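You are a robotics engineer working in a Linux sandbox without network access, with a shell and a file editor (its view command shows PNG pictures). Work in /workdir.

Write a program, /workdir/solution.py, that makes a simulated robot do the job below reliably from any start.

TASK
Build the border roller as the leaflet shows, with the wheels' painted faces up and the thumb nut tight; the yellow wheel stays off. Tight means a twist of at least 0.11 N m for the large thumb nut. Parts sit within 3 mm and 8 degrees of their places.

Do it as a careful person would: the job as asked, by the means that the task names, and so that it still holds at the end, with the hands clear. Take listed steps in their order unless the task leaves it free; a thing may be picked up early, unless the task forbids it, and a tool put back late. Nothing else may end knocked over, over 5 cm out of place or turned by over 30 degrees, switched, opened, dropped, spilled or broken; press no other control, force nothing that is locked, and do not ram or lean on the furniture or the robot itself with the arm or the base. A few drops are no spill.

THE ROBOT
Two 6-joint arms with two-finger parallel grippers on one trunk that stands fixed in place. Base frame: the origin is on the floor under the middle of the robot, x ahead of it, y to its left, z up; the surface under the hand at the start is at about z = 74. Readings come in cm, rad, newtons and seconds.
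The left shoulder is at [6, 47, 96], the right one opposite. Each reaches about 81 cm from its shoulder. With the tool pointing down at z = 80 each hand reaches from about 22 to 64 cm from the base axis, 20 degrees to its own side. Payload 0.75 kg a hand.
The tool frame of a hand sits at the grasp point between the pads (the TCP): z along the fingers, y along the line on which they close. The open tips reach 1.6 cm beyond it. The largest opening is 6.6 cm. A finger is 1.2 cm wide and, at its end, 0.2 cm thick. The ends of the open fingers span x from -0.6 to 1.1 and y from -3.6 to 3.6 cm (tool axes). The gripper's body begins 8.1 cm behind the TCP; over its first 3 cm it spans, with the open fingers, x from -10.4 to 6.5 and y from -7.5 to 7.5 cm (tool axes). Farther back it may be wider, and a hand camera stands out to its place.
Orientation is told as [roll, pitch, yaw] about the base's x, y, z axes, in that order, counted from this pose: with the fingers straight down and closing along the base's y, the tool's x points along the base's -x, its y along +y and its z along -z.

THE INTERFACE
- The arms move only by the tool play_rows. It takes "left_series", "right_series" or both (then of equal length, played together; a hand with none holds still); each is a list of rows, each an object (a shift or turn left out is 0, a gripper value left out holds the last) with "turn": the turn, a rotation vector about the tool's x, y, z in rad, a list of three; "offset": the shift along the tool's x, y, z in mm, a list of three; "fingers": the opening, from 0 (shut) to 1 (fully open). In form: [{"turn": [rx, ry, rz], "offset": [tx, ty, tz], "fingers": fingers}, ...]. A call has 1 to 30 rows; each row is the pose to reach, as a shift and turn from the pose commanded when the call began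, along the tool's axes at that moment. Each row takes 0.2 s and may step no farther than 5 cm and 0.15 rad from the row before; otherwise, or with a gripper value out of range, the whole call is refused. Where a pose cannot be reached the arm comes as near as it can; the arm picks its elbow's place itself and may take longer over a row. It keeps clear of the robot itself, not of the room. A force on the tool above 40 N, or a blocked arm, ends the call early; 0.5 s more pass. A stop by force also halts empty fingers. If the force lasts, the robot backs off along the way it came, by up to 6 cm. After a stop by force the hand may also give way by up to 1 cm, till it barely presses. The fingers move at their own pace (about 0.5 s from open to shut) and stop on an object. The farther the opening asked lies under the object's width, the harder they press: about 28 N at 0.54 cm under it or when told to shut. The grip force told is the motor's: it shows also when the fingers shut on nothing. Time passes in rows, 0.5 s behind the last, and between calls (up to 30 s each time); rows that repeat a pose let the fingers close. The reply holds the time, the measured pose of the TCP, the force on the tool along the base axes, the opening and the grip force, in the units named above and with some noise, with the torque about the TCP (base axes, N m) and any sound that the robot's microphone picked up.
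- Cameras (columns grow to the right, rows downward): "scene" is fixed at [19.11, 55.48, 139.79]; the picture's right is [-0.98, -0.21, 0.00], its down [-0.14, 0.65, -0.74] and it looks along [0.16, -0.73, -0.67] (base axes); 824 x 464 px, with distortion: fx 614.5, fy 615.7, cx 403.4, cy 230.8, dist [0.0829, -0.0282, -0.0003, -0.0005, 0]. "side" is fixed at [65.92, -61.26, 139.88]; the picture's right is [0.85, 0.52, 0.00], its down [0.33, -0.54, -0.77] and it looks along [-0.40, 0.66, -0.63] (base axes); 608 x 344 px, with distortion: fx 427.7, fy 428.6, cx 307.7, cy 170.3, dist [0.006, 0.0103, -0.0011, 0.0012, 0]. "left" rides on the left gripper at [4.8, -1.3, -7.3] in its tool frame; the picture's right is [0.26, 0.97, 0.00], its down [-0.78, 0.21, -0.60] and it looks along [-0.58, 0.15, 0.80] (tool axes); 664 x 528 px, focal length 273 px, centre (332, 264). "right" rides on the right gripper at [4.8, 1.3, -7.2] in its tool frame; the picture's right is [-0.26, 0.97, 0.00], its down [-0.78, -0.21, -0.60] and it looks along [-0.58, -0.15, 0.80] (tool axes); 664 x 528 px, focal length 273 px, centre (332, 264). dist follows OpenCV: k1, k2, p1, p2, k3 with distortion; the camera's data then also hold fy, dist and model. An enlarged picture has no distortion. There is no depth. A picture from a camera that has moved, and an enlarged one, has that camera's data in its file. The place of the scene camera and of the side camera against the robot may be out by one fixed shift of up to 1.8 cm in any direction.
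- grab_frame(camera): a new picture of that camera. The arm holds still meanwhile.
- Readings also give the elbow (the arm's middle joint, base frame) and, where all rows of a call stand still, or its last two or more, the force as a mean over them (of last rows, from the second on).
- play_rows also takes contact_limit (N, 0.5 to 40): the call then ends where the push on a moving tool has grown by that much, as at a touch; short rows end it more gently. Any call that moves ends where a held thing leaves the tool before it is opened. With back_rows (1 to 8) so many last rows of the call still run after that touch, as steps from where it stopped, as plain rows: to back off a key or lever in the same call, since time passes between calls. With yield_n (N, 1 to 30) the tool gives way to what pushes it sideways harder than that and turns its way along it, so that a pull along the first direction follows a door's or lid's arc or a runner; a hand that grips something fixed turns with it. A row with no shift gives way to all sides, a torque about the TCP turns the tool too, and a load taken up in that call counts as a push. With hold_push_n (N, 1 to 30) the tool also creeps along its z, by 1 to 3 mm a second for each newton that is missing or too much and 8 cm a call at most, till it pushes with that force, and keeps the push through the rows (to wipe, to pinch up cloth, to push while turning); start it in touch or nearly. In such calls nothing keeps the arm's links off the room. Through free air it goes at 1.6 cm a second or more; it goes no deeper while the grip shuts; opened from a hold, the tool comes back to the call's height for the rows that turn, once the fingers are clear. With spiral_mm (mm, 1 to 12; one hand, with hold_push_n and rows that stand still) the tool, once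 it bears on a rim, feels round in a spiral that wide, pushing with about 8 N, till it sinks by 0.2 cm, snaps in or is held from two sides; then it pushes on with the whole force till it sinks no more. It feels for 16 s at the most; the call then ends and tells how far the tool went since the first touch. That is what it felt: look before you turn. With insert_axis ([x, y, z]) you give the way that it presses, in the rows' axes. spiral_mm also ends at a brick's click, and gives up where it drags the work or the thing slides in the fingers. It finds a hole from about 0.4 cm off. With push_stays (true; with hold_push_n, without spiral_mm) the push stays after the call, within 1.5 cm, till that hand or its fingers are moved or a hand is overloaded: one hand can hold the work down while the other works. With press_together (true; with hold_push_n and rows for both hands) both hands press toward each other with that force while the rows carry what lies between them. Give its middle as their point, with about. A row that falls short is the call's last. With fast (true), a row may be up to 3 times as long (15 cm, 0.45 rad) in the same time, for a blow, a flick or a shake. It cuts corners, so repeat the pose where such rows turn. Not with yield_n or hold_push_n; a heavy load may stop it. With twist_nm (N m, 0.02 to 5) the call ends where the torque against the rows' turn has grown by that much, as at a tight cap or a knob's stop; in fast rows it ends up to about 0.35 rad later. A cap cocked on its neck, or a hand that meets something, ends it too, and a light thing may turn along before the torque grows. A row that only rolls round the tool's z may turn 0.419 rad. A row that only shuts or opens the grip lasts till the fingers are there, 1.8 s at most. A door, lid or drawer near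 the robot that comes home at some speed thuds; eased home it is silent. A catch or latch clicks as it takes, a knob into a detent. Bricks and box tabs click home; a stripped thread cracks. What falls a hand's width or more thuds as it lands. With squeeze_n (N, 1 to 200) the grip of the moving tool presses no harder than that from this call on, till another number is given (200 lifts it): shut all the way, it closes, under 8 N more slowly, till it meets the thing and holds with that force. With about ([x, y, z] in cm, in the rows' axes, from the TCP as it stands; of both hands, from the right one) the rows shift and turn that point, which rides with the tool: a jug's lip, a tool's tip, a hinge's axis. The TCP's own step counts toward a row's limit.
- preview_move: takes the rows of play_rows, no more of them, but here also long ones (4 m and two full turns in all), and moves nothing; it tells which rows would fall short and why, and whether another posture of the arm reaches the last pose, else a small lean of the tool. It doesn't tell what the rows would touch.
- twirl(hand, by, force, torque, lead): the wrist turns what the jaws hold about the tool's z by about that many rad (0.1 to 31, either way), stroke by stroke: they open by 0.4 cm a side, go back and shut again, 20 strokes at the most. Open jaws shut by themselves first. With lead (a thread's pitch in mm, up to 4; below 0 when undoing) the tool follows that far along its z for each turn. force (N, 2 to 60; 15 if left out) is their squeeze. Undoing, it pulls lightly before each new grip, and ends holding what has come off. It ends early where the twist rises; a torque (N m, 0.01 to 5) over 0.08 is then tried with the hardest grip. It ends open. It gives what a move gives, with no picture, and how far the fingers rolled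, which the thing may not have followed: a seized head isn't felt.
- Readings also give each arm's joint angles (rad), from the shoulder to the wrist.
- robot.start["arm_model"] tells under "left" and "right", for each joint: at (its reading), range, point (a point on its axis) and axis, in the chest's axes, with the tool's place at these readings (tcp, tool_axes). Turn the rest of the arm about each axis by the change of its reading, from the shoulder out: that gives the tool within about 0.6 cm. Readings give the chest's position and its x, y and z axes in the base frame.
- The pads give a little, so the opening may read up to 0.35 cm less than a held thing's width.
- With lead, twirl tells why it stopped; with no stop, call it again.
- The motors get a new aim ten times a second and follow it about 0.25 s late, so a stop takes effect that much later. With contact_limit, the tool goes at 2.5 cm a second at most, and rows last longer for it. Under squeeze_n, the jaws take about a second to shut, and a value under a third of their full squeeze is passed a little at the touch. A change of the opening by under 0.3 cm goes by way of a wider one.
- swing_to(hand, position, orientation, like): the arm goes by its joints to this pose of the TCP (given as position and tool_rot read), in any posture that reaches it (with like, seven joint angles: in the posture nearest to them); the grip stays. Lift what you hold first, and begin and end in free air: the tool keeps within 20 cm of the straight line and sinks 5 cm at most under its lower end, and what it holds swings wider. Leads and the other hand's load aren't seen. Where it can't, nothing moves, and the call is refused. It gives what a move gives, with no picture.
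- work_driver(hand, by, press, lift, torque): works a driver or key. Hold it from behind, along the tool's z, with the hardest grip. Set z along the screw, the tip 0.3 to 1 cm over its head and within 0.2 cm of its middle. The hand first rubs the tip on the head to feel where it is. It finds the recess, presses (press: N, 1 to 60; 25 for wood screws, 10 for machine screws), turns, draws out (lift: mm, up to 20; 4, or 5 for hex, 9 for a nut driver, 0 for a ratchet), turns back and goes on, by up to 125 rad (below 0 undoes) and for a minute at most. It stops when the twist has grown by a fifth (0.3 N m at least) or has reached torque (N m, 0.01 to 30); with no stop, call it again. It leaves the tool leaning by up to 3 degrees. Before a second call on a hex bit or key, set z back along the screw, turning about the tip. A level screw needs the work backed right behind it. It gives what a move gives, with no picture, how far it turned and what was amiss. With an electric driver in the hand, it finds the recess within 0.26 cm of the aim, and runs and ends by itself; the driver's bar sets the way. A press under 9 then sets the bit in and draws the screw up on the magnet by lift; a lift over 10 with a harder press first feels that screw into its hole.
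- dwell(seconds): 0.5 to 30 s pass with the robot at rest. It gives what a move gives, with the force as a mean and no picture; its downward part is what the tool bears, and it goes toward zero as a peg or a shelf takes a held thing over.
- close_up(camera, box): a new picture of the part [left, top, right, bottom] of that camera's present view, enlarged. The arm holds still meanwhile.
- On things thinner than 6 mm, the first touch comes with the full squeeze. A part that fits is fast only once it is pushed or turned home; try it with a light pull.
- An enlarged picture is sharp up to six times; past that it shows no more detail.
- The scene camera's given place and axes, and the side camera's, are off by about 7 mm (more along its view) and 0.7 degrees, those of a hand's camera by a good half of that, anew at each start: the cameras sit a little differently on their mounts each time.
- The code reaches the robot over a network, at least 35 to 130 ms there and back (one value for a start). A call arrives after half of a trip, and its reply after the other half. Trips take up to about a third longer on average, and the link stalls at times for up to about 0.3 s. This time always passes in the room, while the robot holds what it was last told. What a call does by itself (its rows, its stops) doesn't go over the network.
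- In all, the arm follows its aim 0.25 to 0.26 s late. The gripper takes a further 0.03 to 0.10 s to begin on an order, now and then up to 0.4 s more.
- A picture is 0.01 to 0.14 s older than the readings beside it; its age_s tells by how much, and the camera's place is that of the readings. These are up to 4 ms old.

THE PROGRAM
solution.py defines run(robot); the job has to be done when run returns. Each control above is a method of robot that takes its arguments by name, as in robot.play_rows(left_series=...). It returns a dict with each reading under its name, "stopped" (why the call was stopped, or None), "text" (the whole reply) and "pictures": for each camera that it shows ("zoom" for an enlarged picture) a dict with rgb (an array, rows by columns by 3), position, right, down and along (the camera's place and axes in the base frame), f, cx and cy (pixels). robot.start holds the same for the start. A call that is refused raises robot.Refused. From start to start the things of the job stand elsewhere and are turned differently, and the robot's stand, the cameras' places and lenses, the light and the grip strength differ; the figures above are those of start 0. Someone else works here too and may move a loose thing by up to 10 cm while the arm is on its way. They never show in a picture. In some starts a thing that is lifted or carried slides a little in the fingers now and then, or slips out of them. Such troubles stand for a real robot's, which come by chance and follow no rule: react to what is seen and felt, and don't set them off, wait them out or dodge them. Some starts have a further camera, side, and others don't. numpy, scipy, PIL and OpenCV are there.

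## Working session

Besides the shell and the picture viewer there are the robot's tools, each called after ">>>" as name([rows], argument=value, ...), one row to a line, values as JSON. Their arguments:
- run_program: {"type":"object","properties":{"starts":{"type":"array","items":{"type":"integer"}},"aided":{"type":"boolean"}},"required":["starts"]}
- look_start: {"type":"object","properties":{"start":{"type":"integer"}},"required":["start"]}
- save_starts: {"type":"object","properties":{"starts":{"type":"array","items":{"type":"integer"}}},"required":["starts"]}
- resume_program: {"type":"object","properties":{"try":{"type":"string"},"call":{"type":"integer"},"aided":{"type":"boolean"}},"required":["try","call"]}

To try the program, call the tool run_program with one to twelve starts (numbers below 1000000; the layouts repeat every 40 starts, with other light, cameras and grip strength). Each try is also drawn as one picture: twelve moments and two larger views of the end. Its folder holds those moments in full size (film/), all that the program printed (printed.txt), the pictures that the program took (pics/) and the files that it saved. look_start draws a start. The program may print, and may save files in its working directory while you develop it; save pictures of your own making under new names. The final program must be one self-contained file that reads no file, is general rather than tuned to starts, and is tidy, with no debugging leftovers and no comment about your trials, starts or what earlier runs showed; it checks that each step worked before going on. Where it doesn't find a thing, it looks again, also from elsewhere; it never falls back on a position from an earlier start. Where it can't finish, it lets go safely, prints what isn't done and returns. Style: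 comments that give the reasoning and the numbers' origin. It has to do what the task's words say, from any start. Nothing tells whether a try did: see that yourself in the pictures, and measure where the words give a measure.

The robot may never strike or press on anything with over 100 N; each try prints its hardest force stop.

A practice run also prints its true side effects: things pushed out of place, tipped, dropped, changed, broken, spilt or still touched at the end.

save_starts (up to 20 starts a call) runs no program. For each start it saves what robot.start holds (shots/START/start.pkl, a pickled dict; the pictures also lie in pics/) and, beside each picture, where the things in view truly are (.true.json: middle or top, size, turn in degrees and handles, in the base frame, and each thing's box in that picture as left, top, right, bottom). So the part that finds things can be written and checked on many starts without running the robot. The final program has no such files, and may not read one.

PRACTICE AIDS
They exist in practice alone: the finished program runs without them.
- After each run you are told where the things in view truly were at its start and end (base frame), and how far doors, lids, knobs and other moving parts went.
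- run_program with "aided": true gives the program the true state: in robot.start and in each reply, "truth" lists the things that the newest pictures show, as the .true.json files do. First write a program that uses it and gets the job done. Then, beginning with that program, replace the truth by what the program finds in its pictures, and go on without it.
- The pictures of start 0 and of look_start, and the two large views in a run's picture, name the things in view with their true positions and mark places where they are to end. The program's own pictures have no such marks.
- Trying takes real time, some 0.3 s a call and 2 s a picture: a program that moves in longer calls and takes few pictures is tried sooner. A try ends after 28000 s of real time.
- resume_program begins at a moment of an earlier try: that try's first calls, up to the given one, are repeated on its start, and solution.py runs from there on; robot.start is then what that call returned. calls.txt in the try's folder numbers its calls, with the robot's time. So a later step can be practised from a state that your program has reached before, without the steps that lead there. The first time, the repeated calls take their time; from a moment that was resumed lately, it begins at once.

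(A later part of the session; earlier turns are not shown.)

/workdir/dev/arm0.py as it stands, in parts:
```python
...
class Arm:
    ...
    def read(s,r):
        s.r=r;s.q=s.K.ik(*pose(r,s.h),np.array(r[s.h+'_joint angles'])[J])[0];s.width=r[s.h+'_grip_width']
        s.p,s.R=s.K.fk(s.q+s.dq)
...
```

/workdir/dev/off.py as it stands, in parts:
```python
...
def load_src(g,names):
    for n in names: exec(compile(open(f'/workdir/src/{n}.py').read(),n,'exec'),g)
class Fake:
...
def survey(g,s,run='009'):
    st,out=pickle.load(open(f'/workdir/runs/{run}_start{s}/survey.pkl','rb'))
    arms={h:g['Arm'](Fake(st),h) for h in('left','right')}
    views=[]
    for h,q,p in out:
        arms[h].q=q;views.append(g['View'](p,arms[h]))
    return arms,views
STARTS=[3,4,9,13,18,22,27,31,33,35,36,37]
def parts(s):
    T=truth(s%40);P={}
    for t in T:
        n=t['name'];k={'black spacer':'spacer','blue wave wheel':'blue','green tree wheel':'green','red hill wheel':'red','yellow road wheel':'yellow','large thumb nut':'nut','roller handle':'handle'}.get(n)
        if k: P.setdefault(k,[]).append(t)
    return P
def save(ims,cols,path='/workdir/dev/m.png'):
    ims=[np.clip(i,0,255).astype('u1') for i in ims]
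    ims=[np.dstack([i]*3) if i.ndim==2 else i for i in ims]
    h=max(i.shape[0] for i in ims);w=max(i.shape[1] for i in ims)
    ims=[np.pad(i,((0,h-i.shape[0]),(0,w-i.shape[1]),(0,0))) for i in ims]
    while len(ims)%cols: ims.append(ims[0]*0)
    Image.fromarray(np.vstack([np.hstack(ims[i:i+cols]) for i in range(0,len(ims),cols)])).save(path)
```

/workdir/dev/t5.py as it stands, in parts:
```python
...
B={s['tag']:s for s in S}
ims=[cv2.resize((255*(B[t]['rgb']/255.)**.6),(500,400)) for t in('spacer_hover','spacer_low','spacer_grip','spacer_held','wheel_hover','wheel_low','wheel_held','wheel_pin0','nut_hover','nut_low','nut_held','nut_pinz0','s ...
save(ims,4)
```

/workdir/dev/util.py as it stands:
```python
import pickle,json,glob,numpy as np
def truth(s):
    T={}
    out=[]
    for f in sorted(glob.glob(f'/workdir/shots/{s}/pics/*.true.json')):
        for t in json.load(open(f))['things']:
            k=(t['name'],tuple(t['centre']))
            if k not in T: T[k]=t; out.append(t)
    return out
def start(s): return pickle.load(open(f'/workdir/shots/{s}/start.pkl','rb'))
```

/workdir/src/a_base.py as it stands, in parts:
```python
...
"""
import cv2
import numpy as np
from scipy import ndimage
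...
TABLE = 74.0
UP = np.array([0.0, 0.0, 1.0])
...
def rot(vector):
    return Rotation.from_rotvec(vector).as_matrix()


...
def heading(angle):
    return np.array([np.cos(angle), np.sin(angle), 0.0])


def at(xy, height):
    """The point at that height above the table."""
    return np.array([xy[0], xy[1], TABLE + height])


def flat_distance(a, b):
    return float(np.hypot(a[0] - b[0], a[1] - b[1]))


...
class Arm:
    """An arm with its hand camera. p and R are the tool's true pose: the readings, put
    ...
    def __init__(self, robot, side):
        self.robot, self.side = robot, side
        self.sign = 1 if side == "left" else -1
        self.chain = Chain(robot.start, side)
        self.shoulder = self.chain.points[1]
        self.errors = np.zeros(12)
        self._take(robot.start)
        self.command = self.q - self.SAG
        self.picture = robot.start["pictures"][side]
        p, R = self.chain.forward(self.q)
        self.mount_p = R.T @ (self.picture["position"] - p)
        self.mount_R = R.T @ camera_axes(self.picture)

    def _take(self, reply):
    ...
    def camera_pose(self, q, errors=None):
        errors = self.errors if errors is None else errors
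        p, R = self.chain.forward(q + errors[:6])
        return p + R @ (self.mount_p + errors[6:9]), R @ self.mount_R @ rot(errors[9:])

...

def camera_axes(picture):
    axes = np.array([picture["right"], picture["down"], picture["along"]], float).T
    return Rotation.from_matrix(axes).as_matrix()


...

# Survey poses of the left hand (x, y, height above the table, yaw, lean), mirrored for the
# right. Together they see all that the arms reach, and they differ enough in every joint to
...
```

```bash
cd /workdir; python3 - <<'E'
s=open('src/a_base.py').read()
i=s.index('def camera_axes');j=s.index('# Survey poses')
survey=s[j:]
s=s[:i].rstrip()+'\n'
s=s.replace('''        self.mount_R = R.T @ camera_axes(self.picture)
''','''        axes = np.array([self.picture[name] for name in ("right", "down", "along")], float).T
        self.mount_R = Rotation.from_matrix(R.T @ axes).as_matrix()
        self.mat_colour = np.ones(3)
''')
open('src/a_base.py','w').write(s)
open('src/z_survey.txt','w').write(survey)
E
cat > src/b_see.py <<'E'


# ---------------------------------------------------------------- seeing

# A round thing is known by its rims: radius, depth under the top face, and the arc that shows.
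# An arc is a range of the cosine between the rim's outward normal and the way to the camera.
# The sizes were measured in enlarged pictures.
Shape = namedtuple("Shape", "radius height rims")
ALL, NEAR, FAR = (-1, 1), (0.4, 1), (-1, -0.4)
WHEEL = Shape(2.6, 1.6, [(0.435, 0, ALL), (1.1, 0, ALL), (2.2, 0, ALL)])
SPACER = Shape(1.0, 0.8, [(0.44, 0, ALL), (1.0, 0.05, FAR), (1.0, 0.78, NEAR), (0.44, 0.8, (-1, -0.8))])
NUT = Shape(1.25, 1.4, [(0.34, 0, ALL), (1.15, 0, ALL)])
HEAD = Shape(1.9, 1.8, [(1.75, 0, ALL)])
TIP = Shape(0.4, 10.3, [(0.2, 0, ALL), (0.3, 0.1, ALL)])
SHAPES = {"blue": WHEEL, "green": WHEEL, "red": WHEEL, "yellow": WHEEL, "spacer": SPACER, "nut": NUT}

# Hues as (log red/green, log blue/green) against the grey mat.
PAINTS = {"blue": (-0.34, 0.52), "green": (-0.43, -0.64), "red": (0.9, -0.14), "yellow": (0.13, -1.0)}
BARE_WOOD = (0.17, -0.29)


def hue(colour):
    return np.log(colour[..., ::2] + 0.02) - np.log(colour[..., 1:2] + 0.02)


def edge_field(image, blur):
    """Each pixel's edge as (cos, sin) of twice its normal's angle, so that light-to-dark and
    dark-to-light count alike. The length nears 1 where a colour steps by far more than 10 %."""
    smooth = np.log(cv2.GaussianBlur(image, (0, 0), blur) + 0.08)
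    down, right = np.gradient(smooth * 2.5 * blur, axis=(0, 1))
    size = np.sqrt((right ** 2 + down ** 2).sum(2)) + 1e-6
    field = np.dstack([(right ** 2 - down ** 2).sum(2), 2 * (right * down).sum(2)])
    return (field / (size * (size + 0.1))[..., None]).astype(np.float32)


class View:
    """A picture of a hand camera, taken at the arm's last reading. Colours count against
    the mat's, which takes out each camera's cast and brightness."""

    def __init__(self, picture, arm):
        self.arm, self.q = arm, arm.q
        self.rgb = (picture["rgb"] / arm.mat_colour).astype(np.float32)
        self.f, self.middle = picture["f"], np.array([picture["cx"], picture["cy"]])
        self.update()

    def update(self):
        self.c, self.R = self.arm.camera_pose(self.q)

    def project(self, points, pose=None):
        c, R = pose or (self.c, self.R)
        local = (points - c) @ R
        return self.middle + self.f * local[..., :2] / np.maximum(local[..., 2:], 1e-3)

    def sample(self, points, image=None):
        """The colours at a 2-d array of points; black outside the picture."""
        pixels = self.project(points).astype(np.float32)
        return cv2.remap(self.rgb if image is None else image, pixels, None, cv2.INTER_LINEAR)

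    def colour(self, centre, radius):
        """The median colour on a level circle."""
        turns = np.linspace(0, 2 * np.pi, 48, endpoint=False)
        return np.median(self.sample(centre + radius * heading(turns)[None])[0], axis=0)

    def fit(self, shape, centre, reach, rise=0.0, tilt=0.0, axis=UP):
        """Lays the shape's rims on the picture's edges, within `reach` to the side of `centre`
        (the middle of the top face), `rise` along the axis and `tilt` of the axis.
        Returns the centre, the axis and the match, 0 to 1."""
        toward = self.c - centre
        scale = self.f / (-toward @ self.R[:, 2])
        side = np.cross(axis, toward + 1e-3)
        side /= np.linalg.norm(side)
        frame = np.array([np.cross(side, axis), side, axis])
        ring = heading(np.linspace(0, 2 * np.pi, 40, endpoint=False))
        arcs = [(r, depth, ring[(ring[:, 0] >= lo) & (ring[:, 0] <= hi)]) for r, depth, (lo, hi) in shape.rims]
        points = np.vstack([r * arc - depth * UP for r, depth, arc in arcs])
        tangents = np.vstack([np.cross(UP, arc) for _, _, arc in arcs]) @ frame
        run = self.project(centre + points @ frame + 0.01 * tangents) - self.project(centre + points @ frame)
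        angle = 2 * np.arctan2(run[:, 0], -run[:, 1])
        normals = np.stack([np.cos(angle), np.sin(angle)], -1)

        def match(poses, field):
            turned = points + np.cross(poses[:, None, 3:], points)
            return (self.sample(centre + (turned + poses[:, None, :3]) @ frame, field) * normals).sum(2).mean(1)

        # Cross-entropy search: draw poses, keep the best, draw again from their spread.
        random = np.random.default_rng(0)
        limit = np.array([reach, reach, rise, tilt, tilt, 0])
        coarse = 0.03 * max(rim[0] for rim in shape.rims) + 0.012 * reach
        field = edge_field(self.rgb, max(0.8, coarse * scale))
        poses = random.uniform(-1, 1, (6000, 6)) * limit * [1, 1, 1, 0.3, 0.3, 0]
        poses = poses[np.argsort(-match(poses, field))[:1]]
        spread = np.diag(np.minimum(limit, [2 * coarse, 2 * coarse, 0.2, 0.08, 0.08, 0]) ** 2)
        for step in range(14):
            if step == 5:
                field = edge_field(self.rgb, max(0.8, 0.012 * scale))
            poses = np.clip(random.multivariate_normal(poses.mean(0), spread, 300), -limit, limit)
            scores = match(poses, field)
            poses = poses[np.argsort(-scores)[:30]]
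            spread = 0.2 * spread + 1.6 * np.cov(poses.T)
        best = poses.mean(0)
        return centre + best[:3] @ frame, rot(best[3:] @ frame) @ axis, float(scores.max())
E
python3 - <<'E'
s=open('/workdir/src/a_base.py').read()
s=s.replace("import cv2\n","from collections import namedtuple\n\nimport cv2\n")
s=s.replace("    return np.array([np.cos(angle), np.sin(angle), 0.0])","    return np.stack([np.cos(angle), np.sin(angle), np.zeros_like(angle)], -1)")
open('/workdir/src/a_base.py','w').write(s)
E
cat > dev/t7.py <<'E'
from off import *
import time
load_src(globals(),['a_base','b_see'])
np.set_printoptions(precision=3)
S=pickle.load(open('/workdir/runs/008_start22/shots.pkl','rb'));B={s['tag']:s for s in S}
a=Arm(Fake(start(22)),'left');a.errors=np.r_[np.radians([1.33,0.07,0.05,-3.08,-1.22,2.11]),np.array([1.28,2.81,9.09])/10,np.radians([-0.53,0.3,0.14])]
a.mat_colour=np.array([204,192,166.])
def V(t): a.q=B[t]['q'];return View(B[t],a)
for n,X,sh in[('wheel',[27.8,8.5,75.6],WHEEL),('nut',[31.3,17.8,75.4],NUT),('spacer',[38.2,7,74.8],SPACER)]:
    X=np.array(X)
    for t in('hover','low','grip'):
        v=V(n+'_'+t);t0=time.time();r=v.fit(sh,X+[.5,-.7,0],1.5);t1=time.time()-t0
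        r2=v.fit(sh,X+[.2,-.1,.3],.6,.6,.25)
        print(n,t,(r[0]-X)*10,round(r[2],2),round(t1,2),'| free',(r2[0]-X)*10,r2[1]*57.3,round(r2[2],2),a.R.T@(r2[0]-a.p),'| off',round(v.fit(sh,X+[1.5,-1.5,0],.5)[2],2))
    h=a.R.T@(r2[0]-a.p);v=V(n+'_held')
    for d in([0,0,0],[.3,.1,-.3],[-.3,0,.3]):
        r2=v.fit(sh,a.p+a.R@h+d,.6,.6,.25);print('   held',a.R.T@(r2[0]-a.p),r2[1]*57.3,round(r2[2],2))
X=np.array([38.7,-1.1,84.3])
for t in('spacer_pinz0','spacer_pinz1','nut_pinz0','nut_pinz1','spacer_pin1','wheel_pin1','wheel_pin0'):
    v=V(t);r=v.fit(TIP,X,1.);r2=v.fit(HEAD,X-8.5*UP,1.);print(t,(r[0]-X)*10,round(r[2],2),(r2[0]-X)*10,round(r2[2],2))
E
cd dev; python3 t7.py
```

```text
wheel hover [ 1.291 -0.007  0.   ] 0.88 0.31 | free [1.262 0.01  0.05 ] [ 0.041  0.015 57.3  ] 0.88 [-0.193  0.322  3.913] | off 0.03
wheel low [1.333 0.042 0.   ] 0.88 0.24 | free [1.235 0.138 0.199] [ 0.101 -0.214 57.3  ] 0.88 [0.02  0.15  0.144] | off 0.07
wheel grip [ 0.454 -1.62   0.   ] 0.86 0.24 | free [ 0.348 -1.464  0.299] [-1.001  0.266 57.291] 0.86 [ 0.02  -0.018  0.119] | off 0.08
   held [ 0.022 -0.021  0.118] [ 1.002 -1.905 57.26 ] 0.89
   held [ 0.019 -0.02   0.121] [ 0.96  -1.884 57.261] 0.89
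   held [ 0.018 -0.018  0.124] [ 1.012 -1.802 57.263] 0.89
nut hover [2.299 0.087 0.   ] 0.68 0.19 | free [-1.34   2.836  8.126] [ 2.913  0.537 57.223] 0.45 [0.273 0.213 3.685] | off 0.05
nut low [ 2.419 -0.03   0.   ] 0.82 0.2 | free [ 2.594 -0.076 -0.242] [-0.029 -0.072 57.3  ] 0.77 [-0.023  0.134  0.429] | off 0.07
nut grip [ 1.425 -1.317  0.   ] 0.83 0.2 | free [ 1.532 -1.341 -0.182] [ 0.625 -0.203 57.296] 0.82 [-0.027 -0.007  0.333] | off 0.06
   held [-0.024 -0.007  0.328] [ 1.724 -1.916 57.242] 0.86
   held [-0.021 -0.011  0.322] [ 1.737 -1.672 57.249] 0.86
   held [-0.009 -0.014  0.308] [ 2.189 -1.934 57.226] 0.87
spacer hover [ 1.094 -0.275  0.   ] 0.62 0.18 | free [ 1.192 -0.363 -0.616] [-1.475  1.424 57.263] 0.71 [-0.196  0.099  4.768] | off 0.04
spacer low [ 1.143 -0.187  0.   ] 0.69 0.2 | free [ 1.622 -0.387 -0.722] [ 0.104  1.51  57.28 ] 0.7 [-0.072  0.2    1.01 ] | off 0.05
spacer grip [ 2.257 -2.635  0.   ] 0.72 0.19 | free [ 2.696 -2.98  -0.803] [-0.769  0.517 57.293] 0.74 [-0.366 -0.04   1.006] | off 0.12
   held [-0.36  -0.038  0.995] [-1.125 -0.064 57.289] 0.79
   held [-0.369 -0.037  1.009] [-1.764 -0.686 57.269] 0.78
   held [-0.348 -0.039  0.98 ] [-1.137  0.107 57.289] 0.79
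spacer_pinz0 [-0.212  0.72   0.   ] 0.52 [ -1.426   1.036 -85.   ] 0.21
spacer_pinz1 [-0.047  0.543  0.   ] 0.73 [ -0.673   0.709 -85.   ] 0.28
nut_pinz0 [-0.046  1.166  0.   ] 0.53 [ -2.783  -1.682 -85.   ] 0.12
nut_pinz1 [-0.252  0.77   0.   ] 0.61 [ -0.677   2.11  -85.   ] 0.26
spacer_pin1 [0.161 0.678 0.   ] 0.6 [ -0.794   1.271 -85.   ] 0.57
wheel_pin1 [-0.109  1.091  0.   ] 0.62 [ -0.79   1.96 -85.  ] 0.59
wheel_pin0 [-0.268 10.534  0.   ] 0.19 [  0.976   1.541 -85.   ] 0.59
```

```bash
cd /workdir; python3 - <<'E'
s=open('src/b_see.py').read()
s=s.replace('''        frame = np.array([np.cross(side, axis), side, axis])
''','''        frame = np.array([np.cross(side, axis), side, axis])
        # Rising along the line of sight leaves the thing's place in the picture alone.
        shifts = np.array([frame[0], side, toward / (toward @ axis)])
''')
s=s.replace('''            turned = points + np.cross(poses[:, None, 3:], points)
            return (self.sample(centre + (turned + poses[:, None, :3]) @ frame, field) * normals).sum(2).mean(1)
''','''            turned = (points + np.cross(poses[:, None, 3:], points)) @ frame
            return (self.sample(centre + poses[:, None, :3] @ shifts + turned, field) * normals).sum(2).mean(1)
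''')
s=s.replace("centre + best[:3] @ frame","centre + best[:3] @ shifts")
s=s.replace("* [1, 1, 1, 0.3, 0.3, 0]","* [1, 1, 0.7, 0.3, 0.3, 0]")
open('src/b_see.py','w').write(s)
E
cat > dev/t8.py <<'E'
exec(open('t7.py').read().split('for n,X,sh')[0])
def scan(t,sh,X,rims):
    v=V(t);c=v.fit(sh,np.array(X),1.)[0];f=edge_field(v.rgb,1.)
    tw=v.c-c;a0=np.arctan2(tw[1],tw[0]);ring=heading(np.linspace(0,2*np.pi,90,endpoint=False))
    for r0,d,(lo,hi),w in rims:
        arc=ring[(ring[:,0]>=lo)&(ring[:,0]<=hi)]@rot([0,0,a0]).T;o=[]
        rs=np.arange(r0-w,r0+w,.005)
        for r in rs:
            P=c+r*arc-d*UP;run=v.project(P+.01*np.cross(UP,arc))-v.project(P);an=2*np.arctan2(run[:,0],-run[:,1])
            o.append((v.sample(P[None],f)[0]*np.c_[np.cos(an),np.sin(an)]).sum(1).mean())
        o=np.array(o);pk=np.where((o==ndimage.maximum_filter(o,5))&(o>.25))[0]
        print(t,r0,d,(lo,hi),[(round(float(rs[k]),3),round(float(o[k]),2)) for k in pk])
for t in('spacer_hover','spacer_low'):
    scan(t,Shape(1,.8,[(.44,0,ALL)]),[38.2,7,74.8],[(.44,0,NEAR,.1),(.44,0,FAR,.1),(1,0,FAR,.15),(1,0,NEAR,.15),(1,.8,NEAR,.15),(.44,.8,(-1,-.8),.15),(1,0,(-.2,.2),.15)])
for t in('nut_hover','nut_low'):
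    scan(t,NUT,[31.3,17.8,75.4],[(.34,0,ALL,.1),(1.15,0,ALL,.2)])
scan('wheel_low',WHEEL,[27.8,8.5,75.6],[(.435,0,ALL,.1),(1.1,0,ALL,.2),(2.3,0,ALL,.3)])
for t in('spacer_pinz1','nut_pinz1','spacer_pinz0','nut_pinz0'):
    scan(t,Shape(1,.8,[(.2,0,ALL)]),[38.7,-1.1,84.3],[(.3,0,ALL,.15),(.3,.1,FAR,.1),(.3,.1,(-.3,.3),.1),(.4,1.3,FAR,.1),(1.8,8.5,ALL,.3)])
E
cd dev; python3 t8.py
```

```text
spacer_hover 0.44 0 (0.4, 1) [(0.44, 0.62)]
spacer_hover 0.44 0 (-1, -0.4) [(0.44, 0.76)]
spacer_hover 1 0 (-1, -0.4) [(0.975, 0.87), (1.085, 0.26)]
spacer_hover 1 0 (0.4, 1) [(0.96, 0.34), (1.01, 0.59), (1.145, 0.46)]
spacer_hover 1 0.8 (0.4, 1) [(0.93, 0.51), (0.985, 0.89), (1.05, 0.42)]
spacer_hover 0.44 0.8 (-1, -0.8) [(0.49, 0.89), (0.55, 0.44)]
spacer_hover 1 0 (-0.2, 0.2) [(0.945, 0.36), (0.99, 0.87), (1.145, 0.49)]
spacer_low 0.44 0 (0.4, 1) [(0.435, 0.43)]
spacer_low 0.44 0 (-1, -0.4) [(0.44, 0.77)]
spacer_low 1 0 (-1, -0.4) [(0.955, 0.71)]
spacer_low 1 0 (0.4, 1) [(0.955, 0.46), (1.01, 0.56)]
spacer_low 1 0.8 (0.4, 1) [(0.94, 0.43), (0.975, 0.78)]
spacer_low 0.44 0.8 (-1, -0.8) [(0.505, 0.86), (0.555, 0.35)]
spacer_low 1 0 (-0.2, 0.2) [(0.94, 0.36), (0.975, 0.63), (1.005, 0.5), (1.105, 0.48), (1.145, 0.46)]
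nut_hover 0.34 0 (-1, 1) [(0.335, 0.81)]
nut_hover 1.15 0 (-1, 1) [(1.15, 0.59), (1.27, 0.34)]
nut_low 0.34 0 (-1, 1) [(0.34, 0.85)]
nut_low 1.15 0 (-1, 1) [(1.155, 0.61)]
wheel_low 0.435 0 (-1, 1) [(0.435, 0.89)]
wheel_low 1.1 0 (-1, 1) [(1.11, 0.89)]
wheel_low 2.3 0 (-1, 1) [(2.2, 0.89), (2.27, 0.64), (2.31, 0.71), (2.475, 0.5), (2.51, 0.47)]
spacer_pinz1 0.3 0 (-1, 1) [(0.205, 0.84), (0.295, 0.49)]
spacer_pinz1 0.3 0.1 (-1, -0.4) [(0.215, 0.82), (0.295, 0.77)]
spacer_pinz1 0.3 0.1 (-0.3, 0.3) [(0.205, 0.82), (0.3, 0.51)]
spacer_pinz1 0.4 1.3 (-1, -0.4) [(0.345, 0.42), (0.39, 0.43), (0.43, 0.4)]
spacer_pinz1 1.8 8.5 (-1, 1) [(1.7, 0.5), (1.875, 0.66)]
nut_pinz1 0.3 0 (-1, 1) [(0.195, 0.7), (0.27, 0.3)]
nut_pinz1 0.3 0.1 (-1, -0.4) [(0.215, 0.58), (0.29, 0.62)]
nut_pinz1 0.3 0.1 (-0.3, 0.3) [(0.2, 0.62), (0.235, 0.3), (0.295, 0.55)]
nut_pinz1 0.4 1.3 (-1, -0.4) [(0.495, 0.32)]
nut_pinz1 1.8 8.5 (-1, 1) [(1.685, 0.31), (1.87, 0.44)]
spacer_pinz0 0.3 0 (-1, 1) [(0.2, 0.52)]
spacer_pinz0 0.3 0.1 (-1, -0.4) [(0.245, 0.48), (0.275, 0.52)]
spacer_pinz0 0.3 0.1 (-0.3, 0.3) [(0.205, 0.39), (0.24, 0.36), (0.295, 0.67), (0.35, 0.43)]
spacer_pinz0 0.4 1.3 (-1, -0.4) []
spacer_pinz0 1.8 8.5 (-1, 1) []
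nut_pinz0 0.3 0 (-1, 1) [(0.2, 0.51)]
nut_pinz0 0.3 0.1 (-1, -0.4) [(0.27, 0.63)]
nut_pinz0 0.3 0.1 (-0.3, 0.3) [(0.2, 0.52), (0.235, 0.34), (0.295, 0.7), (0.4, 0.4)]
nut_pinz0 0.4 1.3 (-1, -0.4) []
nut_pinz0 1.8 8.5 (-1, 1) []
```

```bash
cd /workdir; python3 - <<'E'
s=open('src/b_see.py').read()
s=s.replace("[(0.44, 0, ALL), (1.0, 0.05, FAR), (1.0, 0.78, NEAR), (0.44, 0.8, (-1, -0.8))]","[(0.44, 0, ALL), (0.96, 0, FAR), (0.98, 0.8, NEAR), (0.44, 0.7, (-1, -0.8))]")
s=s.replace("[(1.75, 0, ALL)]","[(1.7, 0, ALL), (1.88, 0.15, (-1, 0.2))]")
s=s.replace("(0.3, 0.1, ALL)]","(0.3, 0.1, (-1, 0.3))]")
open('src/b_see.py','w').write(s)
E
cat > src/c_find.py <<'E'


# The table is searched on this grid, which spans what the two arms reach.
CELL = 0.2
GRID = np.stack(np.meshgrid(np.arange(12, 72, CELL), np.arange(-42, 42, CELL), [TABLE], indexing="ij"), -1)[:, :, 0]

Sighting = namedtuple("Sighting", "kind view pixel point")


def band(image, inner, outer):
    """The mean of a grid image over a ring round each cell."""
    steps = np.arange(-int(outer / CELL), int(outer / CELL) + 1) * CELL
    distance = np.hypot(*np.meshgrid(steps, steps))
    kernel = ((distance >= inner) & (distance <= outer)).astype(np.float32)
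    return cv2.filter2D(image.astype(np.float32), -1, kernel / kernel.sum())


def peaks(score, least):
    """The grid points of a score's peaks, the best first."""
    cells = np.argwhere((score == ndimage.maximum_filter(score, 11)) & (score > least))
    found = []
    for cell in sorted(map(tuple, cells), key=lambda cell: -score[cell]):
        if all(flat_distance(GRID[cell], other) > 2 for other in found):
            found.append(GRID[cell])
    return found


def is_like(colour, wanted, tolerance):
    return np.linalg.norm(hue(colour) - wanted, axis=-1) < tolerance


def sight_wheels(view):
    """The wheels in a picture: a painted ring round a hub of bare wood. The hub tells them
    from the leaflet's prints, whose hubs are olive."""
    top, found = view.sample(GRID + WHEEL.height * UP), []
    for kind, paint in PAINTS.items():
        painted = is_like(top, paint, 0.4)
        for point in peaks(band(painted, 1.3, 2.1) - band(painted, 0, 0.9), 0.6)[:3]:
            centre, _, match = view.fit(WHEEL, point + WHEEL.height * UP, 0.4)
            if match > 0.45 and is_like(view.colour(centre, 0.78), BARE_WOOD, 0.3):
                found.append(Sighting(kind, view, view.project(centre), centre))
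    return found


def calibrate(arms, sightings, places):
    """Finds each arm's errors and the things' places together, so that the sightings of a
    thing from all poses of both arms agree. `places` maps a sighting's kind to a point."""
    names = list(places)
    # What the task tells of the errors: 2 to 6 degrees in all, most in the wrist, and a
    # camera some millimetres and under a degree off its mount.
    spread = np.r_[np.radians([2, 1.5, 1.5, 3, 2, 3]), [0.5] * 3, np.radians([0.4] * 3)]

    def misses(x):
        errors = dict(zip(arms, x[:24].reshape(2, 12)))
        points = {name: np.r_[xy, places[name][2]] for name, xy in zip(names, x[24:].reshape(-1, 2))}
        poses = {view: view.arm.camera_pose(view.q, errors[view.arm]) for view in {s.view for s in sightings}}
        # In units of 0.3 pixels of the whole picture, the scatter of a fit.
        return np.array([(s.view.project(points[s.kind], poses[s.view]) - s.pixel)
                         * s.view.arm.picture["f"] / s.view.f / 0.3 for s in sightings])

    def residuals(x, softness):
        miss = misses(x)
        miss /= (1 + (miss ** 2).sum(1, keepdims=True) / softness ** 2) ** 0.25
        return np.r_[miss.ravel(), x[:24] / np.tile(spread, 2)]

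    x = np.concatenate([arm.errors for arm in arms] + [places[name][:2] for name in names])
    for softness, cut in ((20, 30), (3, 6), (3, np.inf)):
        x = least_squares(residuals, x, args=(softness,), x_scale="jac", max_nfev=12).x
        sightings = [s for s, miss in zip(sightings, misses(x)) if np.linalg.norm(miss) < cut]
    for arm, errors in zip(arms, x[:24].reshape(2, 12)):
        arm.errors = errors
    for name, xy in zip(names, x[24:].reshape(-1, 2)):
        places[name] = np.r_[xy, places[name][2]]
    return sightings, misses(x) * .3
E
python3 - <<'E'
s=open('/workdir/dev/off.py').read()
s=s.replace("""    views=[]
    for h,q,p in out:
        arms[h].q=q;views.append(g['View'](p,arms[h]))
""","""    def mk():
        views=[]
        for h,q,p in out:
            arms[h].q=q;views.append(g['View'](p,arms[h]))
        return views
    views=mk()
    if 'GRID' in g:
        for a in arms.values():
            px=np.concatenate([v.sample(g['GRID'][100:215:3,125:295:3]).reshape(-1,3) for v in views if v.arm is a])
            a.mat_colour=np.median(px[px.sum(1)>.5*np.percentile(px.sum(1),80)],0)
        views=mk()
""")
open('/workdir/dev/off.py','w').write(s)
E
cat > dev/t9.py <<'E'
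from off import *
import time
load_src(globals(),['a_base','b_see','c_find'])
CAL={}
for s in STARTS:
    arms,views=survey(globals(),s);P=parts(s);t=time.time()
    S=[x for v in views for x in sight_wheels(v)];t1=time.time()
    places={k:np.median([x.point for x in S if x.kind==k],0) for k in {x.kind for x in S}}
    S2,m=calibrate(list(arms.values()),S,places)
    print(s,len(S),len(S2),[sum(x.view.arm is a for x in S2) for a in arms.values()],'rms',m.std().round(2),'t',round(t1-t,1),round(time.time()-t1,1),*[f'{k}{(places[k][:2]-P[k][0]["centre"][:2])*10}' for k in places if k in P])
    for a in arms.values(): print('    ',a.errors[:6]*57.3,a.errors[6:9]*10,a.errors[9:]*57.3)
    CAL[s]={h:a.errors for h,a in arms.items()}
pickle.dump(CAL,open('cal.pkl','wb'))
E
cd dev; python3 t9.py
```

```text
3 28 28 [16, 12] rms 0.28 t 6.1 0.5 red[-6.26  1.62] blue[-6.21  0.37] yellow[-6.6   1.43] green[-6.84  0.81]
     [ 0.73  0.42 -0.07 -2.24  1.15  3.1 ] [ 4.    1.04 -9.16] [-0.09 -0.12 -0.17]
     [-0.    0.14 -0.08  0.28  1.31  2.66] [-3.47  2.27 -4.89] [-0.19 -0.11 -0.05]
4 34 34 [17, 17] rms 0.33 t 9.0 0.8 red[ 3.44 -0.65] blue[ 3.9  -0.25] yellow[ 3.35 -1.28] green[ 2.97 -0.61]
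     [ 0.42 -0.16 -0.14 -0.84 -0.37  0.09] [ 3.87 -3.22 -0.01] [-0.46 -0.48 -0.35]
     [-0.52  0.11  0.11  0.84 -0.84 -2.97] [-4.91 -0.3   1.33] [-0.15  0.14  0.03]
9 32 32 [19, 13] rms 0.31 t 5.6 0.6 red[ 4.04 -4.67] blue[ 2.27 -3.05] yellow[ 0.69 -5.87] green[-1.43 -5.49]
     [ 2.33 -0.25 -0.14 -4.55 -1.51  0.17] [ 2.33 -2.98 -1.82] [0.08 0.19 0.15]
     [-1.4   0.23  0.04  1.89  1.7   2.34] [-7.3   1.72  0.65] [-0.42 -0.25 -0.16]
13 35 35 [18, 17] rms 0.24 t 7.2 0.5 red[-2.37  0.99] blue[-2.71  0.23] yellow[-2.11  1.11] green[-1.62  0.75]
     [ 1.13  0.55 -0.8  -3.09  0.99 -0.13] [ 4.31  0.3  -2.04] [ 0.33 -0.18 -0.14]
     [ 0.36  0.35 -0.52 -0.86  0.96  2.12] [-0.86 -1.74  2.54] [-0.19 -0.02  0.04]
18 44 44 [22, 22] rms 0.2 t 10.5 0.8 red[-2.72  5.2 ] blue[-0.64  5.75] yellow[-0.07  5.38] green[-1.36  4.03]
     [-0.28  0.11  0.02 -1.24  1.7   2.05] [4.15 0.4  6.01] [0.22 0.37 0.22]
     [-0.15 -0.05 -0.17  2.14 -0.79  0.93] [ 5.82  1.91 -9.24] [-0.06  0.03  0.04]
22 32 23 [12, 11] rms 0.2 t 7.9 0.9 red[-1.37 -0.31] blue[-2.69 -3.77] green[ -5832958.71 -12474495.68] yellow[-4.2 -3.2]
     [ 1.75 -0.27  0.38 -3.27 -1.45  1.93] [ 1.25  4.04 10.29] [-0.47  0.14  0.03]
     [-0.22 -0.34  0.65 -1.43  1.74  0.01] [-1.09 -3.27 -2.32] [-0.09 -0.36 -0.25]
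27 28 28 [11, 17] rms 0.22 t 7.1 0.7 red[ 2.78 -2.65] yellow[ 0.58 -1.74] blue[ 1.33 -0.96] green[ 1.31 -1.36]
     [-0.27 -0.28  0.04  1.49 -0.72  0.28] [-7.43  0.69  4.9 ] [-0.01  0.09  0.07]
     [ 0.46 -0.13 -0.26 -1.69  0.78  3.31] [-3.08  0.16  6.56] [-0.62  0.34  0.32]
31 35 35 [21, 14] rms 0.33 t 8.2 0.9 red[-2.31  0.77] blue[-2.22  1.98] yellow[-2.53  1.1 ] green[-2.08  1.89]
     [ 0.5  -0.07  0.25 -1.31  0.41 -0.01] [ 4.76 -2.43 -0.07] [-0.35  0.01  0.02]
     [-0.74 -0.16  0.02  2.12  1.22  1.03] [-5.68 -6.79  7.88] [-0.17  0.26  0.25]
33 36 36 [17, 19] rms 0.29 t 6.4 0.8 red[3.42 1.3 ] blue[4.09 0.6 ] yellow[3.08 1.  ] green[2.26 0.75]
     [ 0.4   0.15  0.49 -1.   -2.01 -3.68] [ 2.03  3.07 -3.52] [0.24 0.19 0.2 ]
     [-1.84 -0.08  0.17  4.83 -0.19 -3.74] [ 0.51  2.63 -3.55] [-0.21  0.12 -0.01]
35 32 32 [16, 16] rms 0.2 t 6.2 0.5 red[0.79 4.3 ] blue[0.31 3.48] yellow[1.54 4.06] green[2.35 3.7 ]
     [ 0.96 -0.12  0.25 -3.94  0.43  0.52] [0.9  2.29 2.66] [ 0.16 -0.18 -0.16]
     [-0.58 -0.09 -0.02  2.91 -0.71  2.24] [-5.41 -4.72  3.87] [0.02 0.27 0.28]
36 41 41 [20, 21] rms 0.24 t 11.7 0.9 red[-2.24  5.33] blue[0.24 5.55] green[2.81 5.12] yellow[1.21 5.59]
     [-1.08  0.22  0.    1.03  1.53  0.28] [0.85 1.94 3.67] [-0.32  0.03  0.  ]
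     [ 0.68 -0.1  -0.11  0.17 -1.17  1.26] [-6.32  1.16  0.76] [-0.12 -0.17 -0.12]
37 31 31 [18, 13] rms 0.26 t 8.1 0.8 red[-2.53 -1.6 ] blue[-2.87 -1.64] yellow[-3.12 -0.71] green[-1.88 -0.59]
     [-0.47  0.34 -0.39  1.16  1.04 -1.5 ] [3.46 0.62 0.52] [ 0.24 -0.03 -0.  ]
     [ 0.59  0.13 -0.13 -1.46  0.59  0.86] [ 5.78 -0.12 -0.2 ] [-0.15 -0.14 -0.08]
```

```bash
cd /workdir/dev; cat > t10.py <<'E'
from off import *
load_src(globals(),['a_base','b_see','c_find'])
CAL=pickle.load(open('cal.pkl','rb'))
rows={k:[] for k in('spacer','nut','handle','mat')};ims=[]
for s in STARTS:
    arms,views=survey(globals(),s);P=parts(s)
    for h,a in arms.items(): a.errors=CAL[s][h]
    for v in views: v.update()
    if s==22:
        for v in views:
            for x in sight_wheels(v): 
                if x.kind=='green': print(x.view.arm.side,x.point,x.pixel)
    for v in views:
        for k,sh in(('spacer',SPACER),('nut',NUT)):
            for t in P[k]:
                X=at(t['centre'],sh.height);u=v.project(X)
                if not(10<u[0]<654 and 10<u[1]<518): continue
                c,_,m=v.fit(sh,X,.8);col=v.colour(c,.7);su=v.colour(c-UP*sh.height/2,2.4)
                ang=np.degrees(np.arccos((v.c-c)[2]/np.linalg.norm(v.c-c)))
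                if np.linalg.norm(hue(su))<.2 and su.mean()>.45: rows[k].append([m,ang,*hue(col),col.mean(),col.mean()/su.mean(),*hue(su),su.mean()])
        t=P['handle'][0];X=at(t['centre'],1.7)+4*heading(np.radians(t['yaw']));col=v.colour(X,.4);su=v.colour(X,3.5)
        if np.linalg.norm(hue(su))<.2 and su.mean()>.45 and col.mean()>.25: rows['handle'].append([0,0,*hue(col),col.mean(),col.mean()/su.mean(),*hue(su),su.mean()])
    st=np.array([v.sample(GRID+.6*UP) for v in views]);L=st.mean(-1);st[L<.2]=np.nan
    ims.append(np.nan_to_num(np.nanmedian(st,0))[::-1,::-1]*170)
for k in('spacer','nut','handle'):
    A=np.array(rows[k]);print(k,len(A),'match ang hue L L/su suhue suL');print(np.percentile(A,[0,2,10,50,90,98,100],axis=0))
save(ims,4)
E
python3 t10.py 2>&1 | grep -v Warn
```

```text
  ims.append(np.nan_to_num(np.nanmedian(st,0))[::-1,::-1]*170)
left [ 27.32 -16.31  75.6 ] [213.53 414.06]
right [ 27.23 -16.38  75.6 ] [391.27 145.72]
right [ 45.29 -12.35  75.6 ] [443.   273.51]
right [ 45.29 -12.31  75.6 ] [446.11 159.68]
right [ 27.34 -16.28  75.6 ] [218.49 220.88]
right [ 45.3 -12.3  75.6] [253.4 185.8]
right [ 27.31 -16.4   75.6 ] [382.24 165.22]
right [ 45.3  -12.42  75.6 ] [295.42 293.56]
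right [ 27.38 -16.32  75.6 ] [470.8  332.24]
spacer 297 match ang hue L L/su suhue suL
[[ 0.12  2.79 -0.02 -0.1   0.19  0.21 -0.13 -0.04  0.54]
 [ 0.42  7.93 -0.01 -0.07  0.21  0.29 -0.02 -0.03  0.71]
 [ 0.56 12.66  0.01 -0.02  0.28  0.32 -0.01 -0.02  0.81]
 [ 0.73 33.87  0.04  0.02  0.38  0.39 -0.    0.    0.98]
 [ 0.83 55.28  0.06  0.05  0.53  0.53  0.01  0.01  1.08]
 [ 0.85 62.52  0.08  0.06  0.59  0.58  0.02  0.02  1.13]
 [ 0.89 66.36  0.09  0.08  0.96  0.95  0.06  0.02  1.18]]
nut 97 match ang hue L L/su suhue suL
[[ 0.11  3.45 -0.09 -1.15  0.19  0.25 -0.04 -0.02  0.6 ]
 [ 0.57  4.32 -0.08 -1.08  0.2   0.33 -0.02 -0.02  0.63]
 [ 0.65 12.34 -0.02 -1.    0.52  0.59 -0.01 -0.01  0.81]
 [ 0.81 30.93  0.23 -0.9   0.76  0.8  -0.    0.    0.96]
 [ 0.85 53.25  0.29 -0.45  1.17  1.21  0.01  0.01  1.05]
 [ 0.86 59.64  0.3  -0.06  1.46  1.45  0.02  0.02  1.07]
 [ 0.87 65.42  0.31  0.02  1.61  1.66  0.02  0.02  1.1 ]]
handle 90 match ang hue L L/su suhue suL
[[ 0.    0.    0.19 -0.24  0.41  0.55 -0.02 -0.15  0.49]
 [ 0.    0.    0.19 -0.23  0.43  0.56 -0.01 -0.03  0.61]
 [ 0.    0.    0.2  -0.22  0.48  0.58 -0.01 -0.01  0.7 ]
 [ 0.    0.    0.27 -0.13  0.56  0.68  0.   -0.    0.86]
 [ 0.    0.    0.33 -0.08  0.69  0.83  0.04  0.01  0.94]
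 [ 0.    0.    0.35 -0.06  0.73  0.99  0.11  0.01  1.  ]
 [ 0.    0.    0.35 -0.06  0.8   1.32  0.16  0.02  1.06]]
```

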